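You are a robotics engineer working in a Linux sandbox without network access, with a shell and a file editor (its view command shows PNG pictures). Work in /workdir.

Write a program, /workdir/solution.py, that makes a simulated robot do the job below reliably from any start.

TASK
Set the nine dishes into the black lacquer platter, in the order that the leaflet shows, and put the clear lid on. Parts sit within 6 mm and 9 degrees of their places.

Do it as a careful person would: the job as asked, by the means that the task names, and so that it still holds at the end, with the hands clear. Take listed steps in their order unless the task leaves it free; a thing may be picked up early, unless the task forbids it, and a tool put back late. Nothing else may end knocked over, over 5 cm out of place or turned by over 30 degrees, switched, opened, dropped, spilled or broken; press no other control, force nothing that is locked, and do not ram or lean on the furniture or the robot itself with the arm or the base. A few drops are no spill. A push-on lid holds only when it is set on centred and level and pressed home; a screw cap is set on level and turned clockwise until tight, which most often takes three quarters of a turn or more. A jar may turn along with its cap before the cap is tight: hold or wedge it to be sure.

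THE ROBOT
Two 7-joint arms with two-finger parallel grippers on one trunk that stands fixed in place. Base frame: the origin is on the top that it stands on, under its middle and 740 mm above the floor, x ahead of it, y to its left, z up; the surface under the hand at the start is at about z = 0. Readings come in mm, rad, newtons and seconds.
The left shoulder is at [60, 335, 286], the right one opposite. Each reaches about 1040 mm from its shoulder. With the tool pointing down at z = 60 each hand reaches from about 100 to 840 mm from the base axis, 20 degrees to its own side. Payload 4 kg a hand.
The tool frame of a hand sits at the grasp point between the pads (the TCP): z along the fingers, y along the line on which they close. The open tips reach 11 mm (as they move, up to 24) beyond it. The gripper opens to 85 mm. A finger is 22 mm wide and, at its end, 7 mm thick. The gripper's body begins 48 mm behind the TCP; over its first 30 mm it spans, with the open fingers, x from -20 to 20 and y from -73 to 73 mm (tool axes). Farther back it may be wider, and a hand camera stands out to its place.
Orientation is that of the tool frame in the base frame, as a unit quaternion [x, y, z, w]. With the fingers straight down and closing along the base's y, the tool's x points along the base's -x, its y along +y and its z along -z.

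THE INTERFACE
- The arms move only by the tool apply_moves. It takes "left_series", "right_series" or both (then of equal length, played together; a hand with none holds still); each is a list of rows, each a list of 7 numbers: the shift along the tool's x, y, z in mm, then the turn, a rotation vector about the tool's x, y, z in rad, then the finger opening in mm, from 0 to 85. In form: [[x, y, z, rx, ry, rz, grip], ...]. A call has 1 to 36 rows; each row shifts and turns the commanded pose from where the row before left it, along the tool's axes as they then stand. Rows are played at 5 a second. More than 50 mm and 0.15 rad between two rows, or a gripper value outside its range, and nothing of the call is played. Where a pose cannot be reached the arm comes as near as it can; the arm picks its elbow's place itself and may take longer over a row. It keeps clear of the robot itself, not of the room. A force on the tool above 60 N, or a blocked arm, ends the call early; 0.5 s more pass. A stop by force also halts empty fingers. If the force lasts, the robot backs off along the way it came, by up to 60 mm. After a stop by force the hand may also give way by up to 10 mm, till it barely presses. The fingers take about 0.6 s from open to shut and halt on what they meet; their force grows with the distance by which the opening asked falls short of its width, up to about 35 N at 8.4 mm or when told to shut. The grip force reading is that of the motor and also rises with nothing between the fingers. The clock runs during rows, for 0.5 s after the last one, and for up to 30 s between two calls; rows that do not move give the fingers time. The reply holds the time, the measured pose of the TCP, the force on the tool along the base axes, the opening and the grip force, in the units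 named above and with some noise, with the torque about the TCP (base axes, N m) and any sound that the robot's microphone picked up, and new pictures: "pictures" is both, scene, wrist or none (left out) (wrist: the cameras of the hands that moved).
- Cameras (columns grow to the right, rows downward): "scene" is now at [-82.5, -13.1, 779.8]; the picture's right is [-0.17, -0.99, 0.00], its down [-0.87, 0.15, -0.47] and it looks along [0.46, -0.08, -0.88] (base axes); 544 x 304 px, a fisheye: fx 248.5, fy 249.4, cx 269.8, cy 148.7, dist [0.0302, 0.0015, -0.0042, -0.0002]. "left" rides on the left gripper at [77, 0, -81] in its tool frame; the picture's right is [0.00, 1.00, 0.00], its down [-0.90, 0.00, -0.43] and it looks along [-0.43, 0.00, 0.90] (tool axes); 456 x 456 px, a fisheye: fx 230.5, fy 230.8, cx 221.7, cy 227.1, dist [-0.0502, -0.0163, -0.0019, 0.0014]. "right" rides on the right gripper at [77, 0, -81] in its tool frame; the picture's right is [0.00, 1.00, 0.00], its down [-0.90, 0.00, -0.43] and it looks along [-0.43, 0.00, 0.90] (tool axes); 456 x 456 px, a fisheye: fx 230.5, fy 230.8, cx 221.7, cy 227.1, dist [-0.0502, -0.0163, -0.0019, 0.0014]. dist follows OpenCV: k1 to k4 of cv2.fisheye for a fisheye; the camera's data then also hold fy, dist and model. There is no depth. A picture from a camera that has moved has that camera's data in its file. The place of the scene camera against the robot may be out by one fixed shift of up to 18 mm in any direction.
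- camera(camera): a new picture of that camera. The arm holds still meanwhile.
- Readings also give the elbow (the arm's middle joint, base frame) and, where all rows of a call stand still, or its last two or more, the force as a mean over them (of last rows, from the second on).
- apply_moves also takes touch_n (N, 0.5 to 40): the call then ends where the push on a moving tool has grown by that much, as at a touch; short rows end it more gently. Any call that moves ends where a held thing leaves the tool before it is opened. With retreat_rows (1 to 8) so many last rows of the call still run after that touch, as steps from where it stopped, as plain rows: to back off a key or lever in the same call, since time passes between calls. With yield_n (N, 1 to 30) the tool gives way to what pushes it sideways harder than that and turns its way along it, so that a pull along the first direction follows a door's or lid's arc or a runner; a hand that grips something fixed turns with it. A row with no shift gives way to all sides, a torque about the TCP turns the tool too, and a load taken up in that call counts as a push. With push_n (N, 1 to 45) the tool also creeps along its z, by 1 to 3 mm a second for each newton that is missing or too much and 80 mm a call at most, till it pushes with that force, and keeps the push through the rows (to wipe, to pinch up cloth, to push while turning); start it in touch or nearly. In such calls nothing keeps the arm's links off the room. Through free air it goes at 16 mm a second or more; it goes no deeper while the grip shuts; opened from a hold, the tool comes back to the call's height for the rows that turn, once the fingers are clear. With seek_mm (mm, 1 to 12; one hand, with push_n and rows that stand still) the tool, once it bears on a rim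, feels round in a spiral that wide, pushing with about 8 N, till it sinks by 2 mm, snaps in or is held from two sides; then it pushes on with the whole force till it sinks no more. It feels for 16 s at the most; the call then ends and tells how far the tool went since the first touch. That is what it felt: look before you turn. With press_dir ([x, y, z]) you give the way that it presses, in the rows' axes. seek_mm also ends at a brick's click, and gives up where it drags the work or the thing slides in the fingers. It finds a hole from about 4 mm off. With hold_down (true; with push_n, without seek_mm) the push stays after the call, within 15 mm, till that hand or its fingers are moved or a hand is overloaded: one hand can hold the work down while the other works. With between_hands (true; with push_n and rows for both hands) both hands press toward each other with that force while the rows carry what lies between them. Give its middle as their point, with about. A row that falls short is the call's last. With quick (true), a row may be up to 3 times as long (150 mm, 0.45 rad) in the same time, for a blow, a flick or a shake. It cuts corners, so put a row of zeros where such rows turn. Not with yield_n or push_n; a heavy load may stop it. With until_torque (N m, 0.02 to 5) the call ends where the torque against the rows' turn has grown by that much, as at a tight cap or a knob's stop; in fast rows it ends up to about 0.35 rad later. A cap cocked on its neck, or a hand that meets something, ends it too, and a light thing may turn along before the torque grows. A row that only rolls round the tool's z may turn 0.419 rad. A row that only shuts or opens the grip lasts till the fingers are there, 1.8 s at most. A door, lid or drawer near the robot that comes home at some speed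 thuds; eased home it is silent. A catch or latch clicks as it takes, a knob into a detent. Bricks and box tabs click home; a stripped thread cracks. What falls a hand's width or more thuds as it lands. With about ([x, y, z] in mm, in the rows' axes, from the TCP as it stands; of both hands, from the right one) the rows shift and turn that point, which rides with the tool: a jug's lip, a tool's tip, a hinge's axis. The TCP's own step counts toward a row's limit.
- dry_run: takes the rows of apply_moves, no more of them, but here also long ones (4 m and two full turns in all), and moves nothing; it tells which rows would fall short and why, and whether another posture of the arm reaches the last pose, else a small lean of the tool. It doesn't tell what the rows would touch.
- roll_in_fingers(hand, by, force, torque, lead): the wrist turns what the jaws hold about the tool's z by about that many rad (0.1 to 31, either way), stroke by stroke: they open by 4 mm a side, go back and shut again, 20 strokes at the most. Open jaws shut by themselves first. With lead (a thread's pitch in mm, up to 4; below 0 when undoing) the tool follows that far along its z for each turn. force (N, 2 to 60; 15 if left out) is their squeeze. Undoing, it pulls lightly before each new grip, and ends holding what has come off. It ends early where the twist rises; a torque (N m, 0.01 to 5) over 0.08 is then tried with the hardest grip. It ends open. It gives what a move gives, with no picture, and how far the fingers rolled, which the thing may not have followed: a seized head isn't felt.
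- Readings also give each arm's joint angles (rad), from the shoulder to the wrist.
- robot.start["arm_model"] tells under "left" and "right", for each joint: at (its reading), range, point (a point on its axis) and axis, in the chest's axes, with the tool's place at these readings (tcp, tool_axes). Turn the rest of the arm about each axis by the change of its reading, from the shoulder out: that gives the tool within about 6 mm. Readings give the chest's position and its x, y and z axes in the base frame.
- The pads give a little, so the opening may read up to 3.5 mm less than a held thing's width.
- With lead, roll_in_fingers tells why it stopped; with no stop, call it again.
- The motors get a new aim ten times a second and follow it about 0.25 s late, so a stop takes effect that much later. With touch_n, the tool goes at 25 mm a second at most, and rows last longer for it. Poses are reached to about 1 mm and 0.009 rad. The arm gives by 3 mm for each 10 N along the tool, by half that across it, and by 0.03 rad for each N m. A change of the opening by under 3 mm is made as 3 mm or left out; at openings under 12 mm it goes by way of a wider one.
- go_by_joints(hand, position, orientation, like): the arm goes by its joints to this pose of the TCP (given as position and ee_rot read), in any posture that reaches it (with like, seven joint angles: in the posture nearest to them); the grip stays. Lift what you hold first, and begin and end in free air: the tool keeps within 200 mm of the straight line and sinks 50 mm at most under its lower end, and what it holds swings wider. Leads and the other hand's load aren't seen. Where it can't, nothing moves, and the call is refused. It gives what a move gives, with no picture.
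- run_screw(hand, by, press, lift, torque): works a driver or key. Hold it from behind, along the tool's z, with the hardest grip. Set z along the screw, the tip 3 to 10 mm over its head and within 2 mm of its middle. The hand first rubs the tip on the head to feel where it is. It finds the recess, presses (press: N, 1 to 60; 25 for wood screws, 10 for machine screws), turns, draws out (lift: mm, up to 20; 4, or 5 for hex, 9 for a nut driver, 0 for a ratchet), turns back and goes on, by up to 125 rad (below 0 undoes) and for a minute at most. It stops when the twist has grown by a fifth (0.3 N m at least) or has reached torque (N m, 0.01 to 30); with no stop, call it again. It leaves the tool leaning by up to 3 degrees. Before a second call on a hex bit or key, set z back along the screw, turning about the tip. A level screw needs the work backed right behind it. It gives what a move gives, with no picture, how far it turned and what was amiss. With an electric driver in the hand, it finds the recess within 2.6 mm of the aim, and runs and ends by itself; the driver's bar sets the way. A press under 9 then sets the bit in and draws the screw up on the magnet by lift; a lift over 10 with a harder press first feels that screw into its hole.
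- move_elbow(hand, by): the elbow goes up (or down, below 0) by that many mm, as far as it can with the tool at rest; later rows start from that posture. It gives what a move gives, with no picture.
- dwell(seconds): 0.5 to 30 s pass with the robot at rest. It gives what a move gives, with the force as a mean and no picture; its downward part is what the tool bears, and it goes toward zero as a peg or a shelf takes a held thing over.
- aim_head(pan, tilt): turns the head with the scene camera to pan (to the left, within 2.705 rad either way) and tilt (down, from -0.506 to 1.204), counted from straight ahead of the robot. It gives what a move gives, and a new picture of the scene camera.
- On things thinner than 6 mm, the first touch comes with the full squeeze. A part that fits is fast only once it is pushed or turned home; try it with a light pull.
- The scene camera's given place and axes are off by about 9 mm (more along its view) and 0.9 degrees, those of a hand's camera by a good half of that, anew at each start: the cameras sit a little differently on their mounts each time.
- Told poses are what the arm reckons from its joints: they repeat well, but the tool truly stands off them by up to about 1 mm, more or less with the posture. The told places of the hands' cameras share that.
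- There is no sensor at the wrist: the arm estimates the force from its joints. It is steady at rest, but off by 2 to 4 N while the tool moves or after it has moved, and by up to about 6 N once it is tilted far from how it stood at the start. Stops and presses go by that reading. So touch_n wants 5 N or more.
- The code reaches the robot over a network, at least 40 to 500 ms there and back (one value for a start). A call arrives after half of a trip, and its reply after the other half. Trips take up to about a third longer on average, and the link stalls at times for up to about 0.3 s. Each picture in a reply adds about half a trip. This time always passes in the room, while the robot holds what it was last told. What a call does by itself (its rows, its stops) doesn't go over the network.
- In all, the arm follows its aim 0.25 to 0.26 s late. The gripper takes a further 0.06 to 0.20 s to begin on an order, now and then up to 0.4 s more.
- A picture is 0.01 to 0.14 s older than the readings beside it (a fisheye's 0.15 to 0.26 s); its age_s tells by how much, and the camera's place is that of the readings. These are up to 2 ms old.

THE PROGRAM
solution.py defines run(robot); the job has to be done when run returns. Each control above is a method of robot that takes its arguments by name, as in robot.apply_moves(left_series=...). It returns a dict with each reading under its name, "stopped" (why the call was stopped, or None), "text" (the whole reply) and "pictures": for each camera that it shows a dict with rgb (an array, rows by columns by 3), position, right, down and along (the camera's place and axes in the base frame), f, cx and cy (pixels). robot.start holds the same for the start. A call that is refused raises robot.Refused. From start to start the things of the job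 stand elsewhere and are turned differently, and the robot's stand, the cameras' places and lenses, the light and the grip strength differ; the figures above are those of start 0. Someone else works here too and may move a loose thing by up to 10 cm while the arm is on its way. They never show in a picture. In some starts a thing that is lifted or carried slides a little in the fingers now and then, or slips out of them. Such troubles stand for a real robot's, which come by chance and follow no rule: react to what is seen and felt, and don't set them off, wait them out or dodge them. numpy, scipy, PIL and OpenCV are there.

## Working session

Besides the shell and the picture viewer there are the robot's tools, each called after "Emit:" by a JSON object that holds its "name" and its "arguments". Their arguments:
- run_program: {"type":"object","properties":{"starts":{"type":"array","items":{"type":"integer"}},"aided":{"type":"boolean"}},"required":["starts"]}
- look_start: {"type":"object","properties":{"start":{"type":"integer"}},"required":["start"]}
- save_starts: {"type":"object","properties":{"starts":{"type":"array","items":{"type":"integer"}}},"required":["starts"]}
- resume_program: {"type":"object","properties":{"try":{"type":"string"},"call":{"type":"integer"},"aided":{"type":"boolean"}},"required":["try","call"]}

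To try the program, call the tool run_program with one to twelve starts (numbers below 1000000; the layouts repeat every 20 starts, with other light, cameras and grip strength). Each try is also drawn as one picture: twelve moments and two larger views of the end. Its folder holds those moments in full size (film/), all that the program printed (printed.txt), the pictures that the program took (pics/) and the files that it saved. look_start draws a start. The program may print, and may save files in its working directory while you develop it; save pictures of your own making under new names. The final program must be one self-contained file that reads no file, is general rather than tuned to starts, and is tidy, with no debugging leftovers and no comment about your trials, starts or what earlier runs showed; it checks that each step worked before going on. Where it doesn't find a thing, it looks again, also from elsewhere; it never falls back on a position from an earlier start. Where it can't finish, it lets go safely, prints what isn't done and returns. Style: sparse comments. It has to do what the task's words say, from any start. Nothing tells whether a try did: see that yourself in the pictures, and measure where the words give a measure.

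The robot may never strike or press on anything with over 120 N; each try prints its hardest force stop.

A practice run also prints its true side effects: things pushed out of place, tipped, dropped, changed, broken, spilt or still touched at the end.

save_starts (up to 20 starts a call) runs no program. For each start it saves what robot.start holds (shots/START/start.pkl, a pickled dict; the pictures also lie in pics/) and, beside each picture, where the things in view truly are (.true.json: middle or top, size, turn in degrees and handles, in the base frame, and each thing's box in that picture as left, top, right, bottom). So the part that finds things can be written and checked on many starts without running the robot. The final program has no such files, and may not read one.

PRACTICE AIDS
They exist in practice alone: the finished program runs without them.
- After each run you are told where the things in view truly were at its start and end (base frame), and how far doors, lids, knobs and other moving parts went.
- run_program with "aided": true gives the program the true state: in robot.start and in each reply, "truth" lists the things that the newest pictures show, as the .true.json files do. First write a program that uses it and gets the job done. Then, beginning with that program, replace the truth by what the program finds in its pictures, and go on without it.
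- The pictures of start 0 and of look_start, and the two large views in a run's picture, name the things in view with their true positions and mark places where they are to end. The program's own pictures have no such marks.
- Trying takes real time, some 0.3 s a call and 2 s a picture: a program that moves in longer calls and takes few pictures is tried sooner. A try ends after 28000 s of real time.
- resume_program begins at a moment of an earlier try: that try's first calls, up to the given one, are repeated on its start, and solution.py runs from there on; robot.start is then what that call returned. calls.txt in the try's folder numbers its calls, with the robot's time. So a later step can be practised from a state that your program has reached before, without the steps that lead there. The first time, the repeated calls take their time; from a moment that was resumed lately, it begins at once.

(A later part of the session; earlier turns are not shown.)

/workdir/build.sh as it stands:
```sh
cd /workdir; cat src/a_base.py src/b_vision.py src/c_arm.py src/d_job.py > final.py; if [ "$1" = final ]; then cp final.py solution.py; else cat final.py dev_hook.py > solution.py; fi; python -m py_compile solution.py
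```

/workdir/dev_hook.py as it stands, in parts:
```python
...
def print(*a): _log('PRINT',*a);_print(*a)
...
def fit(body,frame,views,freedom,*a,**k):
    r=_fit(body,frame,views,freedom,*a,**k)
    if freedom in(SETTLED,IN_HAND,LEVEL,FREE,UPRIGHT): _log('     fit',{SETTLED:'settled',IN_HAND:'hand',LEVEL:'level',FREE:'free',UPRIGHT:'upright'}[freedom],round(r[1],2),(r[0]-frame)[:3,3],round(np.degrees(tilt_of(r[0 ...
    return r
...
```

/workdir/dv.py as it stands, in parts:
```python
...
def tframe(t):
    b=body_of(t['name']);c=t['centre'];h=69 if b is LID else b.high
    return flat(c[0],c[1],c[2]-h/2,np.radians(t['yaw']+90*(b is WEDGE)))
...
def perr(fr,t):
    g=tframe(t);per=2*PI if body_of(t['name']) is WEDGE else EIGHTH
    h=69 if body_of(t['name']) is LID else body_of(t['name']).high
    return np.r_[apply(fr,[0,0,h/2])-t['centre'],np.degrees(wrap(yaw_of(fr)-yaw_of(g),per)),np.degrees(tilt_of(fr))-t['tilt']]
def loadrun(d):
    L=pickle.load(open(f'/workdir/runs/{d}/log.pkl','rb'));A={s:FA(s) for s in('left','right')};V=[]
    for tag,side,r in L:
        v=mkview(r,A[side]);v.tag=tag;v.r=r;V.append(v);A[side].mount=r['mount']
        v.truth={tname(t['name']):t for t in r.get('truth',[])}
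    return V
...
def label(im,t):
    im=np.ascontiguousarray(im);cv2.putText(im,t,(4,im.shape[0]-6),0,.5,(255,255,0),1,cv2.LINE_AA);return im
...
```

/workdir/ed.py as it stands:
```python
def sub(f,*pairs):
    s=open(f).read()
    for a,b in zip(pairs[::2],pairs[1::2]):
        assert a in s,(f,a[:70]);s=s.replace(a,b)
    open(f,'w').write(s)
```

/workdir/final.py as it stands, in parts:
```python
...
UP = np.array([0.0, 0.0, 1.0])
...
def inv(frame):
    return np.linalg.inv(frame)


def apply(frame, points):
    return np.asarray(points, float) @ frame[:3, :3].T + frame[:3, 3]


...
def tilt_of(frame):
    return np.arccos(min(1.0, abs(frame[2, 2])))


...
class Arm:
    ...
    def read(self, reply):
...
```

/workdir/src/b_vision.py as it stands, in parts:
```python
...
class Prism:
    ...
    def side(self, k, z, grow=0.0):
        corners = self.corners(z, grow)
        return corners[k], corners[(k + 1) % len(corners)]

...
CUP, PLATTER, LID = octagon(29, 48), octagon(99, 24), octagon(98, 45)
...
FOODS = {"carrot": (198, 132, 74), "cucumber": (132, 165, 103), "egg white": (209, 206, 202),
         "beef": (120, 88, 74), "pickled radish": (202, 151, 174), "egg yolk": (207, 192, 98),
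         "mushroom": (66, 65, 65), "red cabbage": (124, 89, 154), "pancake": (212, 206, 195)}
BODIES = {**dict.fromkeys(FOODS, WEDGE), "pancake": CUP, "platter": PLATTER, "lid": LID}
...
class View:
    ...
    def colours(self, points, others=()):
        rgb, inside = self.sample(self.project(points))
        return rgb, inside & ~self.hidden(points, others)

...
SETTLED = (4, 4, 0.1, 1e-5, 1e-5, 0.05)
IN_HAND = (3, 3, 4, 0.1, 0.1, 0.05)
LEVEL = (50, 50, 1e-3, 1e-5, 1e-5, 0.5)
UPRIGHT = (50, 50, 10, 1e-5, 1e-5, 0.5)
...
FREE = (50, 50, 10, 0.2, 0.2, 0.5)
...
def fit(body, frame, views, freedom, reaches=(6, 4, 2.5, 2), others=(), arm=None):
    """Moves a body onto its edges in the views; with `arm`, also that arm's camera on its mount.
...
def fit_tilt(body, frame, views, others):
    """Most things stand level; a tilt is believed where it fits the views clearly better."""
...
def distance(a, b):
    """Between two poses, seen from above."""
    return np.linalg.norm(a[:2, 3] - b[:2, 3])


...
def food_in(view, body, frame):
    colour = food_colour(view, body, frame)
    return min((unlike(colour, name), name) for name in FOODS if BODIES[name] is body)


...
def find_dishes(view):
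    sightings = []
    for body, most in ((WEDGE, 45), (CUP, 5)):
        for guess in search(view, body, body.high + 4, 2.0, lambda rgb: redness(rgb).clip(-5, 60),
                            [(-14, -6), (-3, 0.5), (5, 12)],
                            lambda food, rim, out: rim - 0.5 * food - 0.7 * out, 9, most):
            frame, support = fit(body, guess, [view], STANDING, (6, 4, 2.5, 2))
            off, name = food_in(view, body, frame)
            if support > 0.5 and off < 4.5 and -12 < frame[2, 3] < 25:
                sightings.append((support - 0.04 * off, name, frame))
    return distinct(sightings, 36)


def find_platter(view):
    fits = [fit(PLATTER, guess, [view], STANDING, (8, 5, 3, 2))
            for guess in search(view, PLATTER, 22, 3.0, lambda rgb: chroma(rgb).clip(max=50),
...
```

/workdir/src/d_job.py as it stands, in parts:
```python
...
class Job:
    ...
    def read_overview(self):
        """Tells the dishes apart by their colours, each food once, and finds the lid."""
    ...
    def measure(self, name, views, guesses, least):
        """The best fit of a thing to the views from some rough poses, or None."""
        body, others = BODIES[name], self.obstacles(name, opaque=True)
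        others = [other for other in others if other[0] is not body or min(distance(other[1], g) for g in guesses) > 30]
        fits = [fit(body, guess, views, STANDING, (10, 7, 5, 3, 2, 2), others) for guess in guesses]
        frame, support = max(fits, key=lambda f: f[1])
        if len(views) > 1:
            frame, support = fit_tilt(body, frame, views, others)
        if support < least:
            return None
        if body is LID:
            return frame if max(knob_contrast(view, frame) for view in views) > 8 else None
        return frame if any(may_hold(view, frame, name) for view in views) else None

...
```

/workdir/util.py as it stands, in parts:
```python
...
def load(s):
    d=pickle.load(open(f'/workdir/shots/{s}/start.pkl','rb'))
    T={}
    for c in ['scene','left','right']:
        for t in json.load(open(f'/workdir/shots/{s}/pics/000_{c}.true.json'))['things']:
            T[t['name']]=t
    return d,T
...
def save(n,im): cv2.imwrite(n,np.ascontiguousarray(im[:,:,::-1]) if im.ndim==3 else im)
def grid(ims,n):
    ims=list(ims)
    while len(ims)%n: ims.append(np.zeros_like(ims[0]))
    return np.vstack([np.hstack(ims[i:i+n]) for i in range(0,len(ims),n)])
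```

View /workdir/v/a.png

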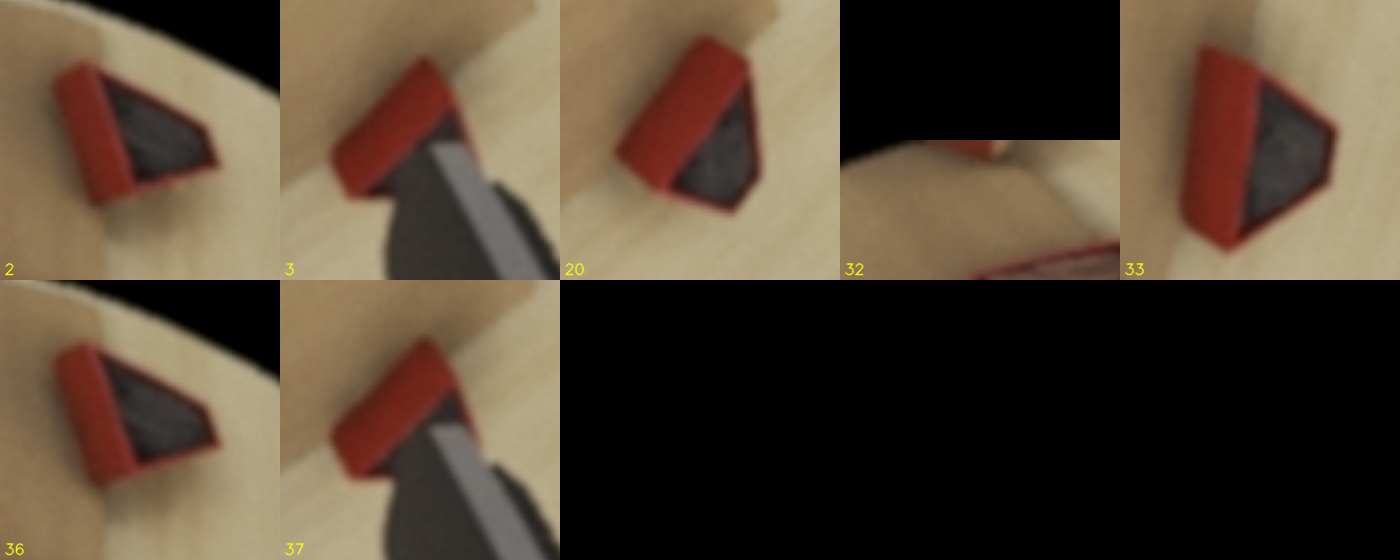

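Emit:
{"name": "look_start", "arguments": {"start": 3}}

```text
clock: 0.0
left_position: [476.9, 429.2, 270.4]
left_ee_rot: [-0.001, 1.0, 0.0, -0.001]
left_contact_force: [0.0, 0.0, 0.0]
left_wrist_torque: [0.0, 0.0, 0.0]
left_grip_width: 85.2
left_grip_force: 0.2
left_joint angles: [0.23, 0.354, 0.651, 1.609, -0.222, 1.255, -2.684]
left_elbow: [206.9, 302.0, 678.9]
right_position: [374.3, -37.3, 316.3]
right_ee_rot: [0.0, 1.0, 0.0, 0.0]
right_contact_force: [0.0, 0.0, 0.0]
right_wrist_torque: [0.0, 0.0, 0.0]
right_grip_width: 85.2
right_grip_force: 0.0
right_joint angles: [0.668, 0.298, -0.108, 1.475, 0.031, 1.372, 2.363]
right_elbow: [160.0, -258.0, 688.1]
chest position: [-0.1, -0.1, 285.7]
chest axes: [[1.0, 0.0, 0.0], [0.0, 1.0, 0.0], [0.0, 0.0, 1.0]]
head pan, tilt: [0.079, 0.698]
pictures: runs/013_start3/pics/000_scene.png, runs/013_start3/pics/000_right.png, runs/013_start3/pics/000_left.png
```

```bash
cd /workdir && python - <<'E'
import cv2,numpy as np
a=cv2.imread('runs/013_start3/pics/000_scene.png');b=cv2.imread('runs/013_start3/pics/000_right.png');print(a.shape,b.shape)
k=1400/a.shape[1];cv2.imwrite('v/a.png',cv2.resize(a,None,fx=k,fy=k,interpolation=cv2.INTER_CUBIC))
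E
```

```text
(304, 544, 3) (456, 456, 3)
```

View /workdir/v/a.png

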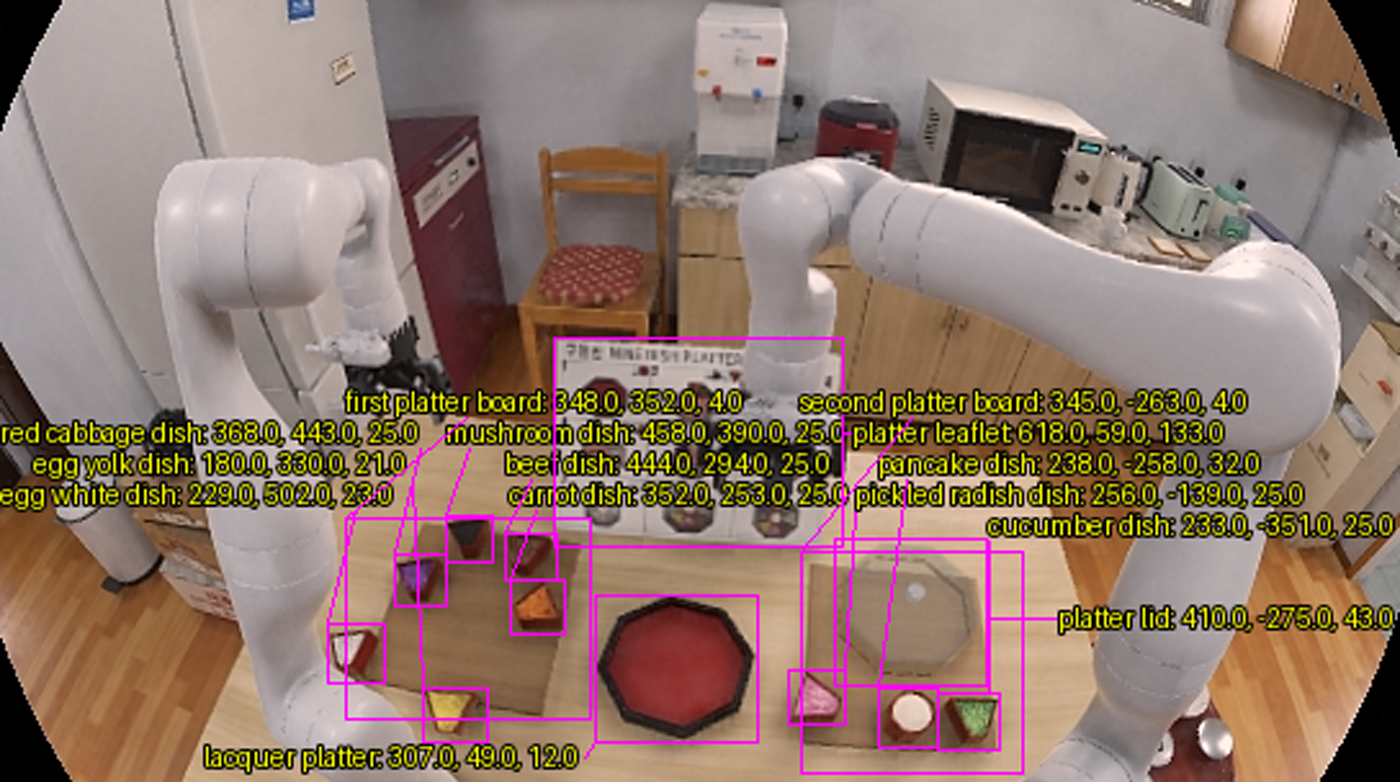

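```bash
cd /workdir && ls v | head -50; python - <<'E'
from dv import *
best={}
for d in ('012_start0','012_start3','012_start8','012_start10','012_start11','012_start17'):
    V=loadrun(d)
    for v in V[:60]:
        v.arm.mount=[w for w in V if w.arm is v.arm][-1].r['mount']
        t=v.truth.get('platter')
        if not t or v.r['carried']: continue
        f=tframe(t);e=apply(inv(f),v.eye)
        for k in range(8):
            a,b=PLATTER.side(k,0);n=PLATTER.normals[k]
            P=np.linspace(a,b,330)[None]+np.linspace(26,-2,110)[:,None,None]*UP
            rgb,seen=v.colours(apply(f,P),[(BODIES[q],g) for q,g in v.r['things'].items() if q in FOODS])
            m=(a+b)/2;sc=((e-m)@n)/np.linalg.norm(e-m)**2
            if seen.mean()>.95 and sc>0: best.setdefault(k,[]).append((sc,d,rgb))
rows=[]
for k in range(8):
    L=sorted(best[k],key=lambda x:-x[0]);out=[];used=set()
    for sc,d,rgb in L:
        if d not in used and len(out)<4: used.add(d);out.append(label(rgb.clip(0,255).astype(np.uint8),f'{k} {d[4:]}'))
    while len(out)<4: out.append(0*out[0])
    rows+=out
save('v/a.png',grid(rows,4))
E
```

```text
a.png
b.png
close.png
leaf.png
s0_left.png
s0_right.png
s0_scene.png
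sc0.png
sc1.png
z1.png
z2.png
```

View /workdir/v/a.png

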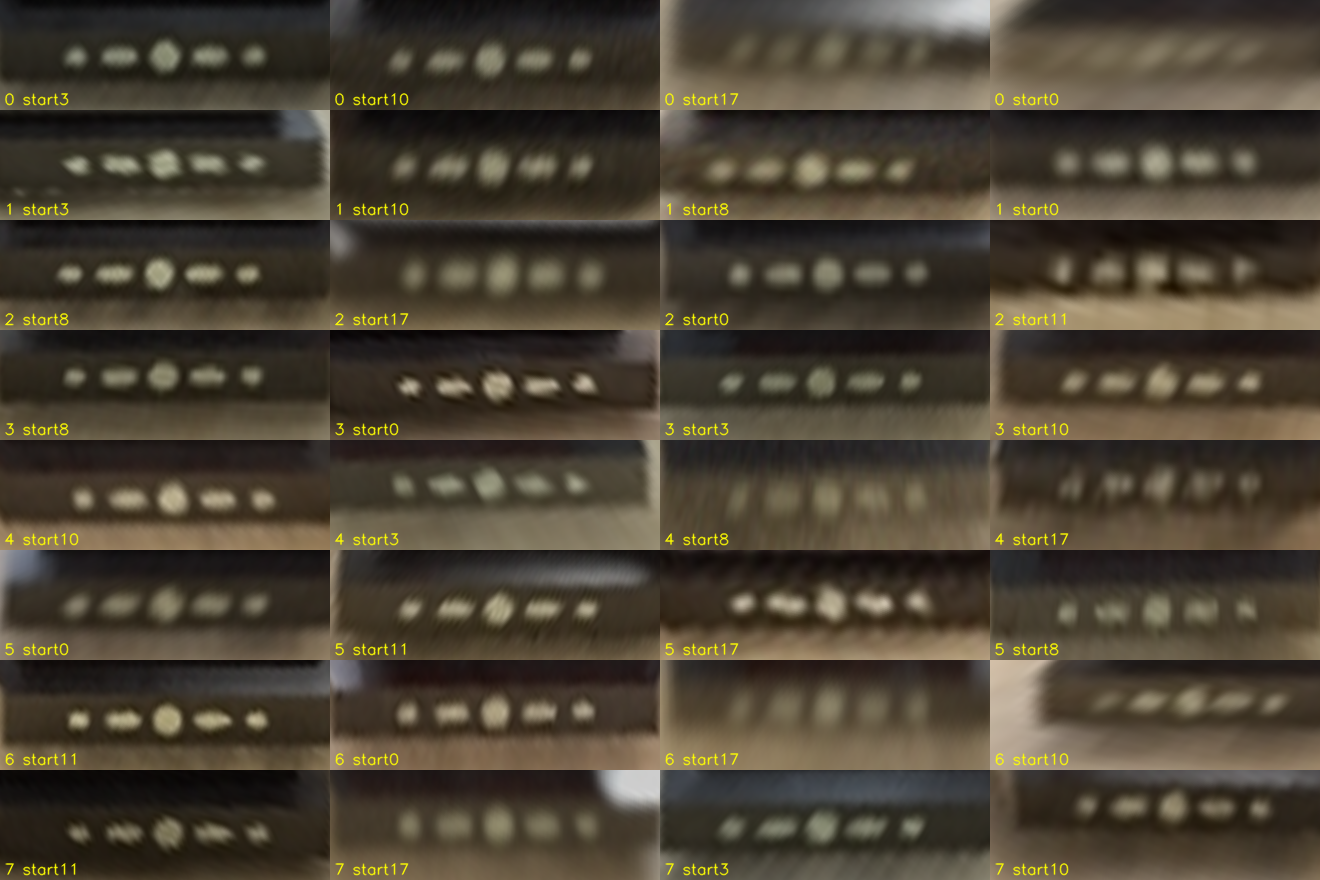

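View /workdir/v/leaf.png

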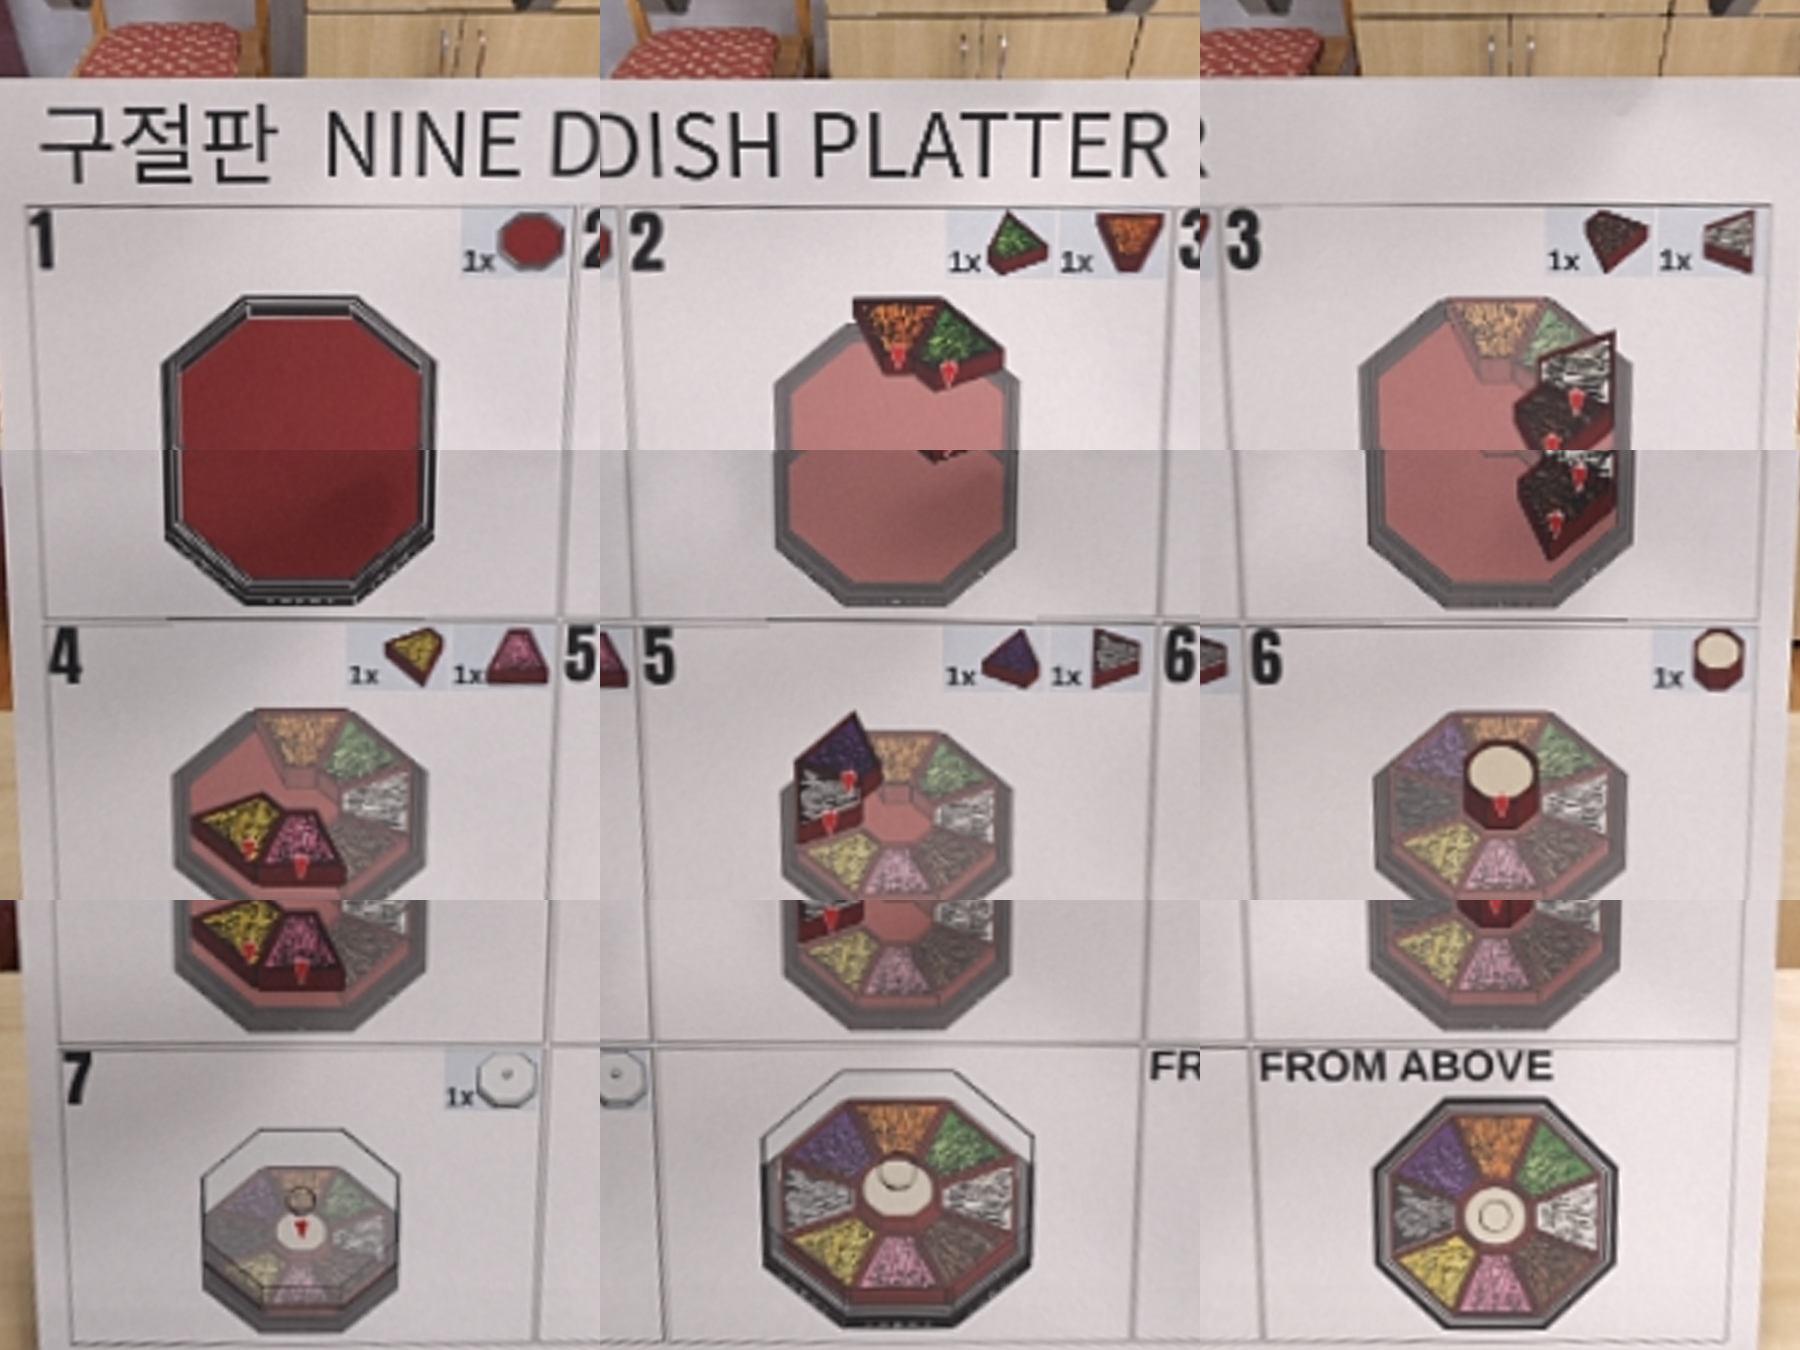

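```bash
cd /workdir && python - <<'E'
from ed import sub
sub('src/b_vision.py',
'''            off, name = food_in(view, body, frame)
            if support > 0.5 and off < 4.5 and -12 < frame[2, 3] < 25:
                sightings.append((support - 0.04 * off, name, frame))
''','''            off, name = food_in(view, body, frame)
            if 0.4 < support < 0.85 and off < 4.5:
                tilted, better = fit(body, frame, [view], FREE, (5, 3, 2, 2))
                if better - 0.15 > support and tilt_of(tilted) < 0.4:
                    frame, support = tilted, better - 0.15
            if support > 0.5 and off < 4.5 and -12 < frame[2, 3] < 25:
                sightings.append((support - 0.04 * off, name, frame))
''')
sub('src/d_job.py',
'''        frame, support = max(fits, key=lambda f: f[1])
        if len(views) > 1:
            frame, support = fit_tilt(body, frame, views, others)
''','''        if len(views) > 1:
            fits = [fit_tilt(body, frame, views, others) for frame, _ in fits]
        frame, support = max(fits, key=lambda f: f[1])
''')
sub('dev_hook.py',"if freedom in(SETTLED,IN_HAND,LEVEL,FREE,UPRIGHT)","if freedom in(SETTLED,IN_HAND,LEVEL,FREE,UPRIGHT) and not(freedom is FREE and len(views)==1)")
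E
sh build.sh; cat > t11.py <<'E'
# offline check of the overview stage
from dv import *
import glob
for f in ('c_arm','d_job'): exec(compile(open(f'/workdir/src/{f}.py').read(),f,'exec'))
class FR: start=pickle.load(open('shots/0/start.pkl','rb'))
def runs(pat): return [d.split('/')[1] for p in pat for d in sorted(glob.glob(f'runs/{p}*/log.pkl'))]
def setup(d):
    V=loadrun(d);T={}
    for v in V[:18]: T={**v.truth,**T}
    return V,T
if __name__=='__main__':
  for d in runs(sys.argv[1:]):
    V,T=setup(d);j=Job(FR);j.overview=[v for v in V[:8] if v.tag.startswith('take_o')];j.things['platter']=tframe(T['platter']);t=time.time()
    S=[(*s,i) for i,v in enumerate(j.overview) for s in find_dishes(v)]
    near=lambda s:[n for n in FOODS if n in T and distance(s[2],tframe(T[n]))<25]
    fp=[(round(s[0],2),s[1][:5],*s[2][:2,3].round().astype(int).tolist()) for s in S if not near(s)]
    sure={n:[round(s[0],2) for s in S if n in near(s)] for n in FOODS}
    wrong=[(near(s),s[1]) for s in S if near(s) and s[1] not in near(s)]
    j.read_overview()
    bad=[(n,perr(j.things[n],T[n])[[0,1,3]].round().tolist() if n in j.things else None) for n in [*FOODS,'lid'] if n in T and (n not in j.things or abs(perr(j.things[n],T[n])[[0,1,3]]).max()>12)]
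    print(d,'bad',bad,'weak',{n:s for n,s in sure.items() if sum(x-.45 for x in s)<.5},'FP',fp,'wrong',wrong,round(time.time()-t))
E
python t11.py 012 007_start4
```

```text
012_start0 bad [] weak {} FP [(np.float64(0.38), 'beef', 380, 233), (np.float64(0.43), 'beef', 113, 208)] wrong [(['pancake'], 'egg white')] 41
012_start10 bad [] weak {} FP [(np.float64(0.38), 'beef', 258, -314), (np.float64(0.44), 'panca', 215, -789)] wrong [] 39
012_start11 bad [] weak {'pancake': [np.float64(0.65), np.float64(0.68)]} FP [(np.float64(0.36), 'carro', 269, -817)] wrong [] 40
012_start17 bad [('mushroom', None)] weak {'carrot': [np.float64(0.49), np.float64(0.58), np.float64(0.62)], 'egg white': [np.float64(0.91)], 'egg yolk': [np.float64(0.59), np.float64(0.6)], 'mushroom': [np.float64(0.68)], 'red cabbage': [np.float64(0.95)], 'pancake': [np.float64(0.52), np.float64(0.85)]} FP [(np.float64(0.6), 'egg w', 252, -777), (np.float64(0.47), 'egg w', 293, -774)] wrong [] 34
012_start3 bad [] weak {} FP [(np.float64(0.42), 'beef', 217, -310), (np.float64(0.37), 'mushr', 256, -851)] wrong [] 35
012_start8 bad [] weak {} FP [(np.float64(0.37), 'carro', 235, 405), (np.float64(0.39), 'beef', 232, 416), (np.float64(0.34), 'beef', 186, 468), (np.float64(0.36), 'egg w', 363, -647), (np.float64(0.41), 'beef', 338, -821), (np.float64(0.38), 'mushr', 245, -879), (np.float64(0.35), 'egg w', 259, -755)] wrong [] 36
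007_start4 bad [] weak {} FP [(np.float64(0.36), 'beef', 252, 217), (np.float64(0.4), 'beef', 266, -602)] wrong [] 34
```

```bash
cd /workdir && ls && wc -l src/*.py dev_hook.py && cat src/a_base.py
```

```text
__pycache__
ba.py
build.sh
c1.py
c2.py
c3.py
colours.pkl
colours2.pkl
dev_collect.py
dev_hook.py
dv.py
ed.py
final.py
m1.py
m2.py
m3.py
m4.py
meas.py
pics
probe1.py
probe2.py
probe3.py
reach.py
runs
sheet.py
shots
solution.py
src
start0
t1.py
t10.py
t11.py
t2.py
t3.py
t4.py
t5.py
t6.py
t7.py
t8.py
t9.py
util.py
v
v1.npy
z1.py
z2.py
   88 src/a_base.py
  441 src/b_vision.py
  116 src/c_arm.py
  593 src/d_job.py
   81 dev_hook.py
 1319 total
"""Fills the nine dish platter as its leaflet shows and puts the lid on.

Lengths are in mm, angles in rad, poses are 4 x 4 matrices in the base frame.
"""
from collections import namedtuple
from contextlib import suppress
from functools import lru_cache
from itertools import product

import cv2
import numpy as np
from scipy.ndimage import gaussian_filter1d, maximum_filter
from scipy.optimize import linear_sum_assignment
from scipy.spatial.transform import Rotation

PI = np.pi
EIGHTH = PI / 4
UP = np.array([0.0, 0.0, 1.0])


class Trouble(Exception):
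    """A step did not work."""


class OutOfReach(Trouble):
    """A move was not begun, since the arm could not have finished it."""


# ---------------------------------------------------------------- poses

def unit(v):
    return v / (np.linalg.norm(v, axis=-1, keepdims=True) + 1e-12)


def wrap(angle, period=2 * PI):
    return (angle + period / 2) % period - period / 2


def pose(at=(0, 0, 0), turn=(0, 0, 0)):
    out = np.eye(4)
    out[:3, :3] = Rotation.from_rotvec(turn).as_matrix()
    out[:3, 3] = at
    return out


def flat(x, y, z, yaw=0.0):
    return pose((x, y, z), (0, 0, yaw))


def inv(frame):
    return np.linalg.inv(frame)


def apply(frame, points):
    return np.asarray(points, float) @ frame[:3, :3].T + frame[:3, 3]


def shifted(frame, by):
    return pose(by) @ frame


def turn_of(frame):
    return Rotation.from_matrix(frame[:3, :3]).as_rotvec()


def yaw_of(frame):
    return np.arctan2(frame[1, 0] - frame[0, 1], frame[0, 0] + frame[1, 1])


def tilt_of(frame):
    return np.arccos(min(1.0, abs(frame[2, 2])))


def apart(a, b):
    """Distance and angle between two poses."""
    return np.linalg.norm(a[:3, 3] - b[:3, 3]), np.linalg.norm(turn_of(inv(a) @ b))


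def heading(angle):
    return np.array([np.cos(angle), np.sin(angle), 0.0])


FLIP = np.diag([1.0, -1.0, -1.0, 1.0])


def tool_down(at, facing, lean=0.0):
    """The tool pointing down, its camera toward `facing`; `lean` tips the wrist away from there."""
    return flat(*at, facing) @ FLIP @ pose(turn=(0, lean, 0))
```

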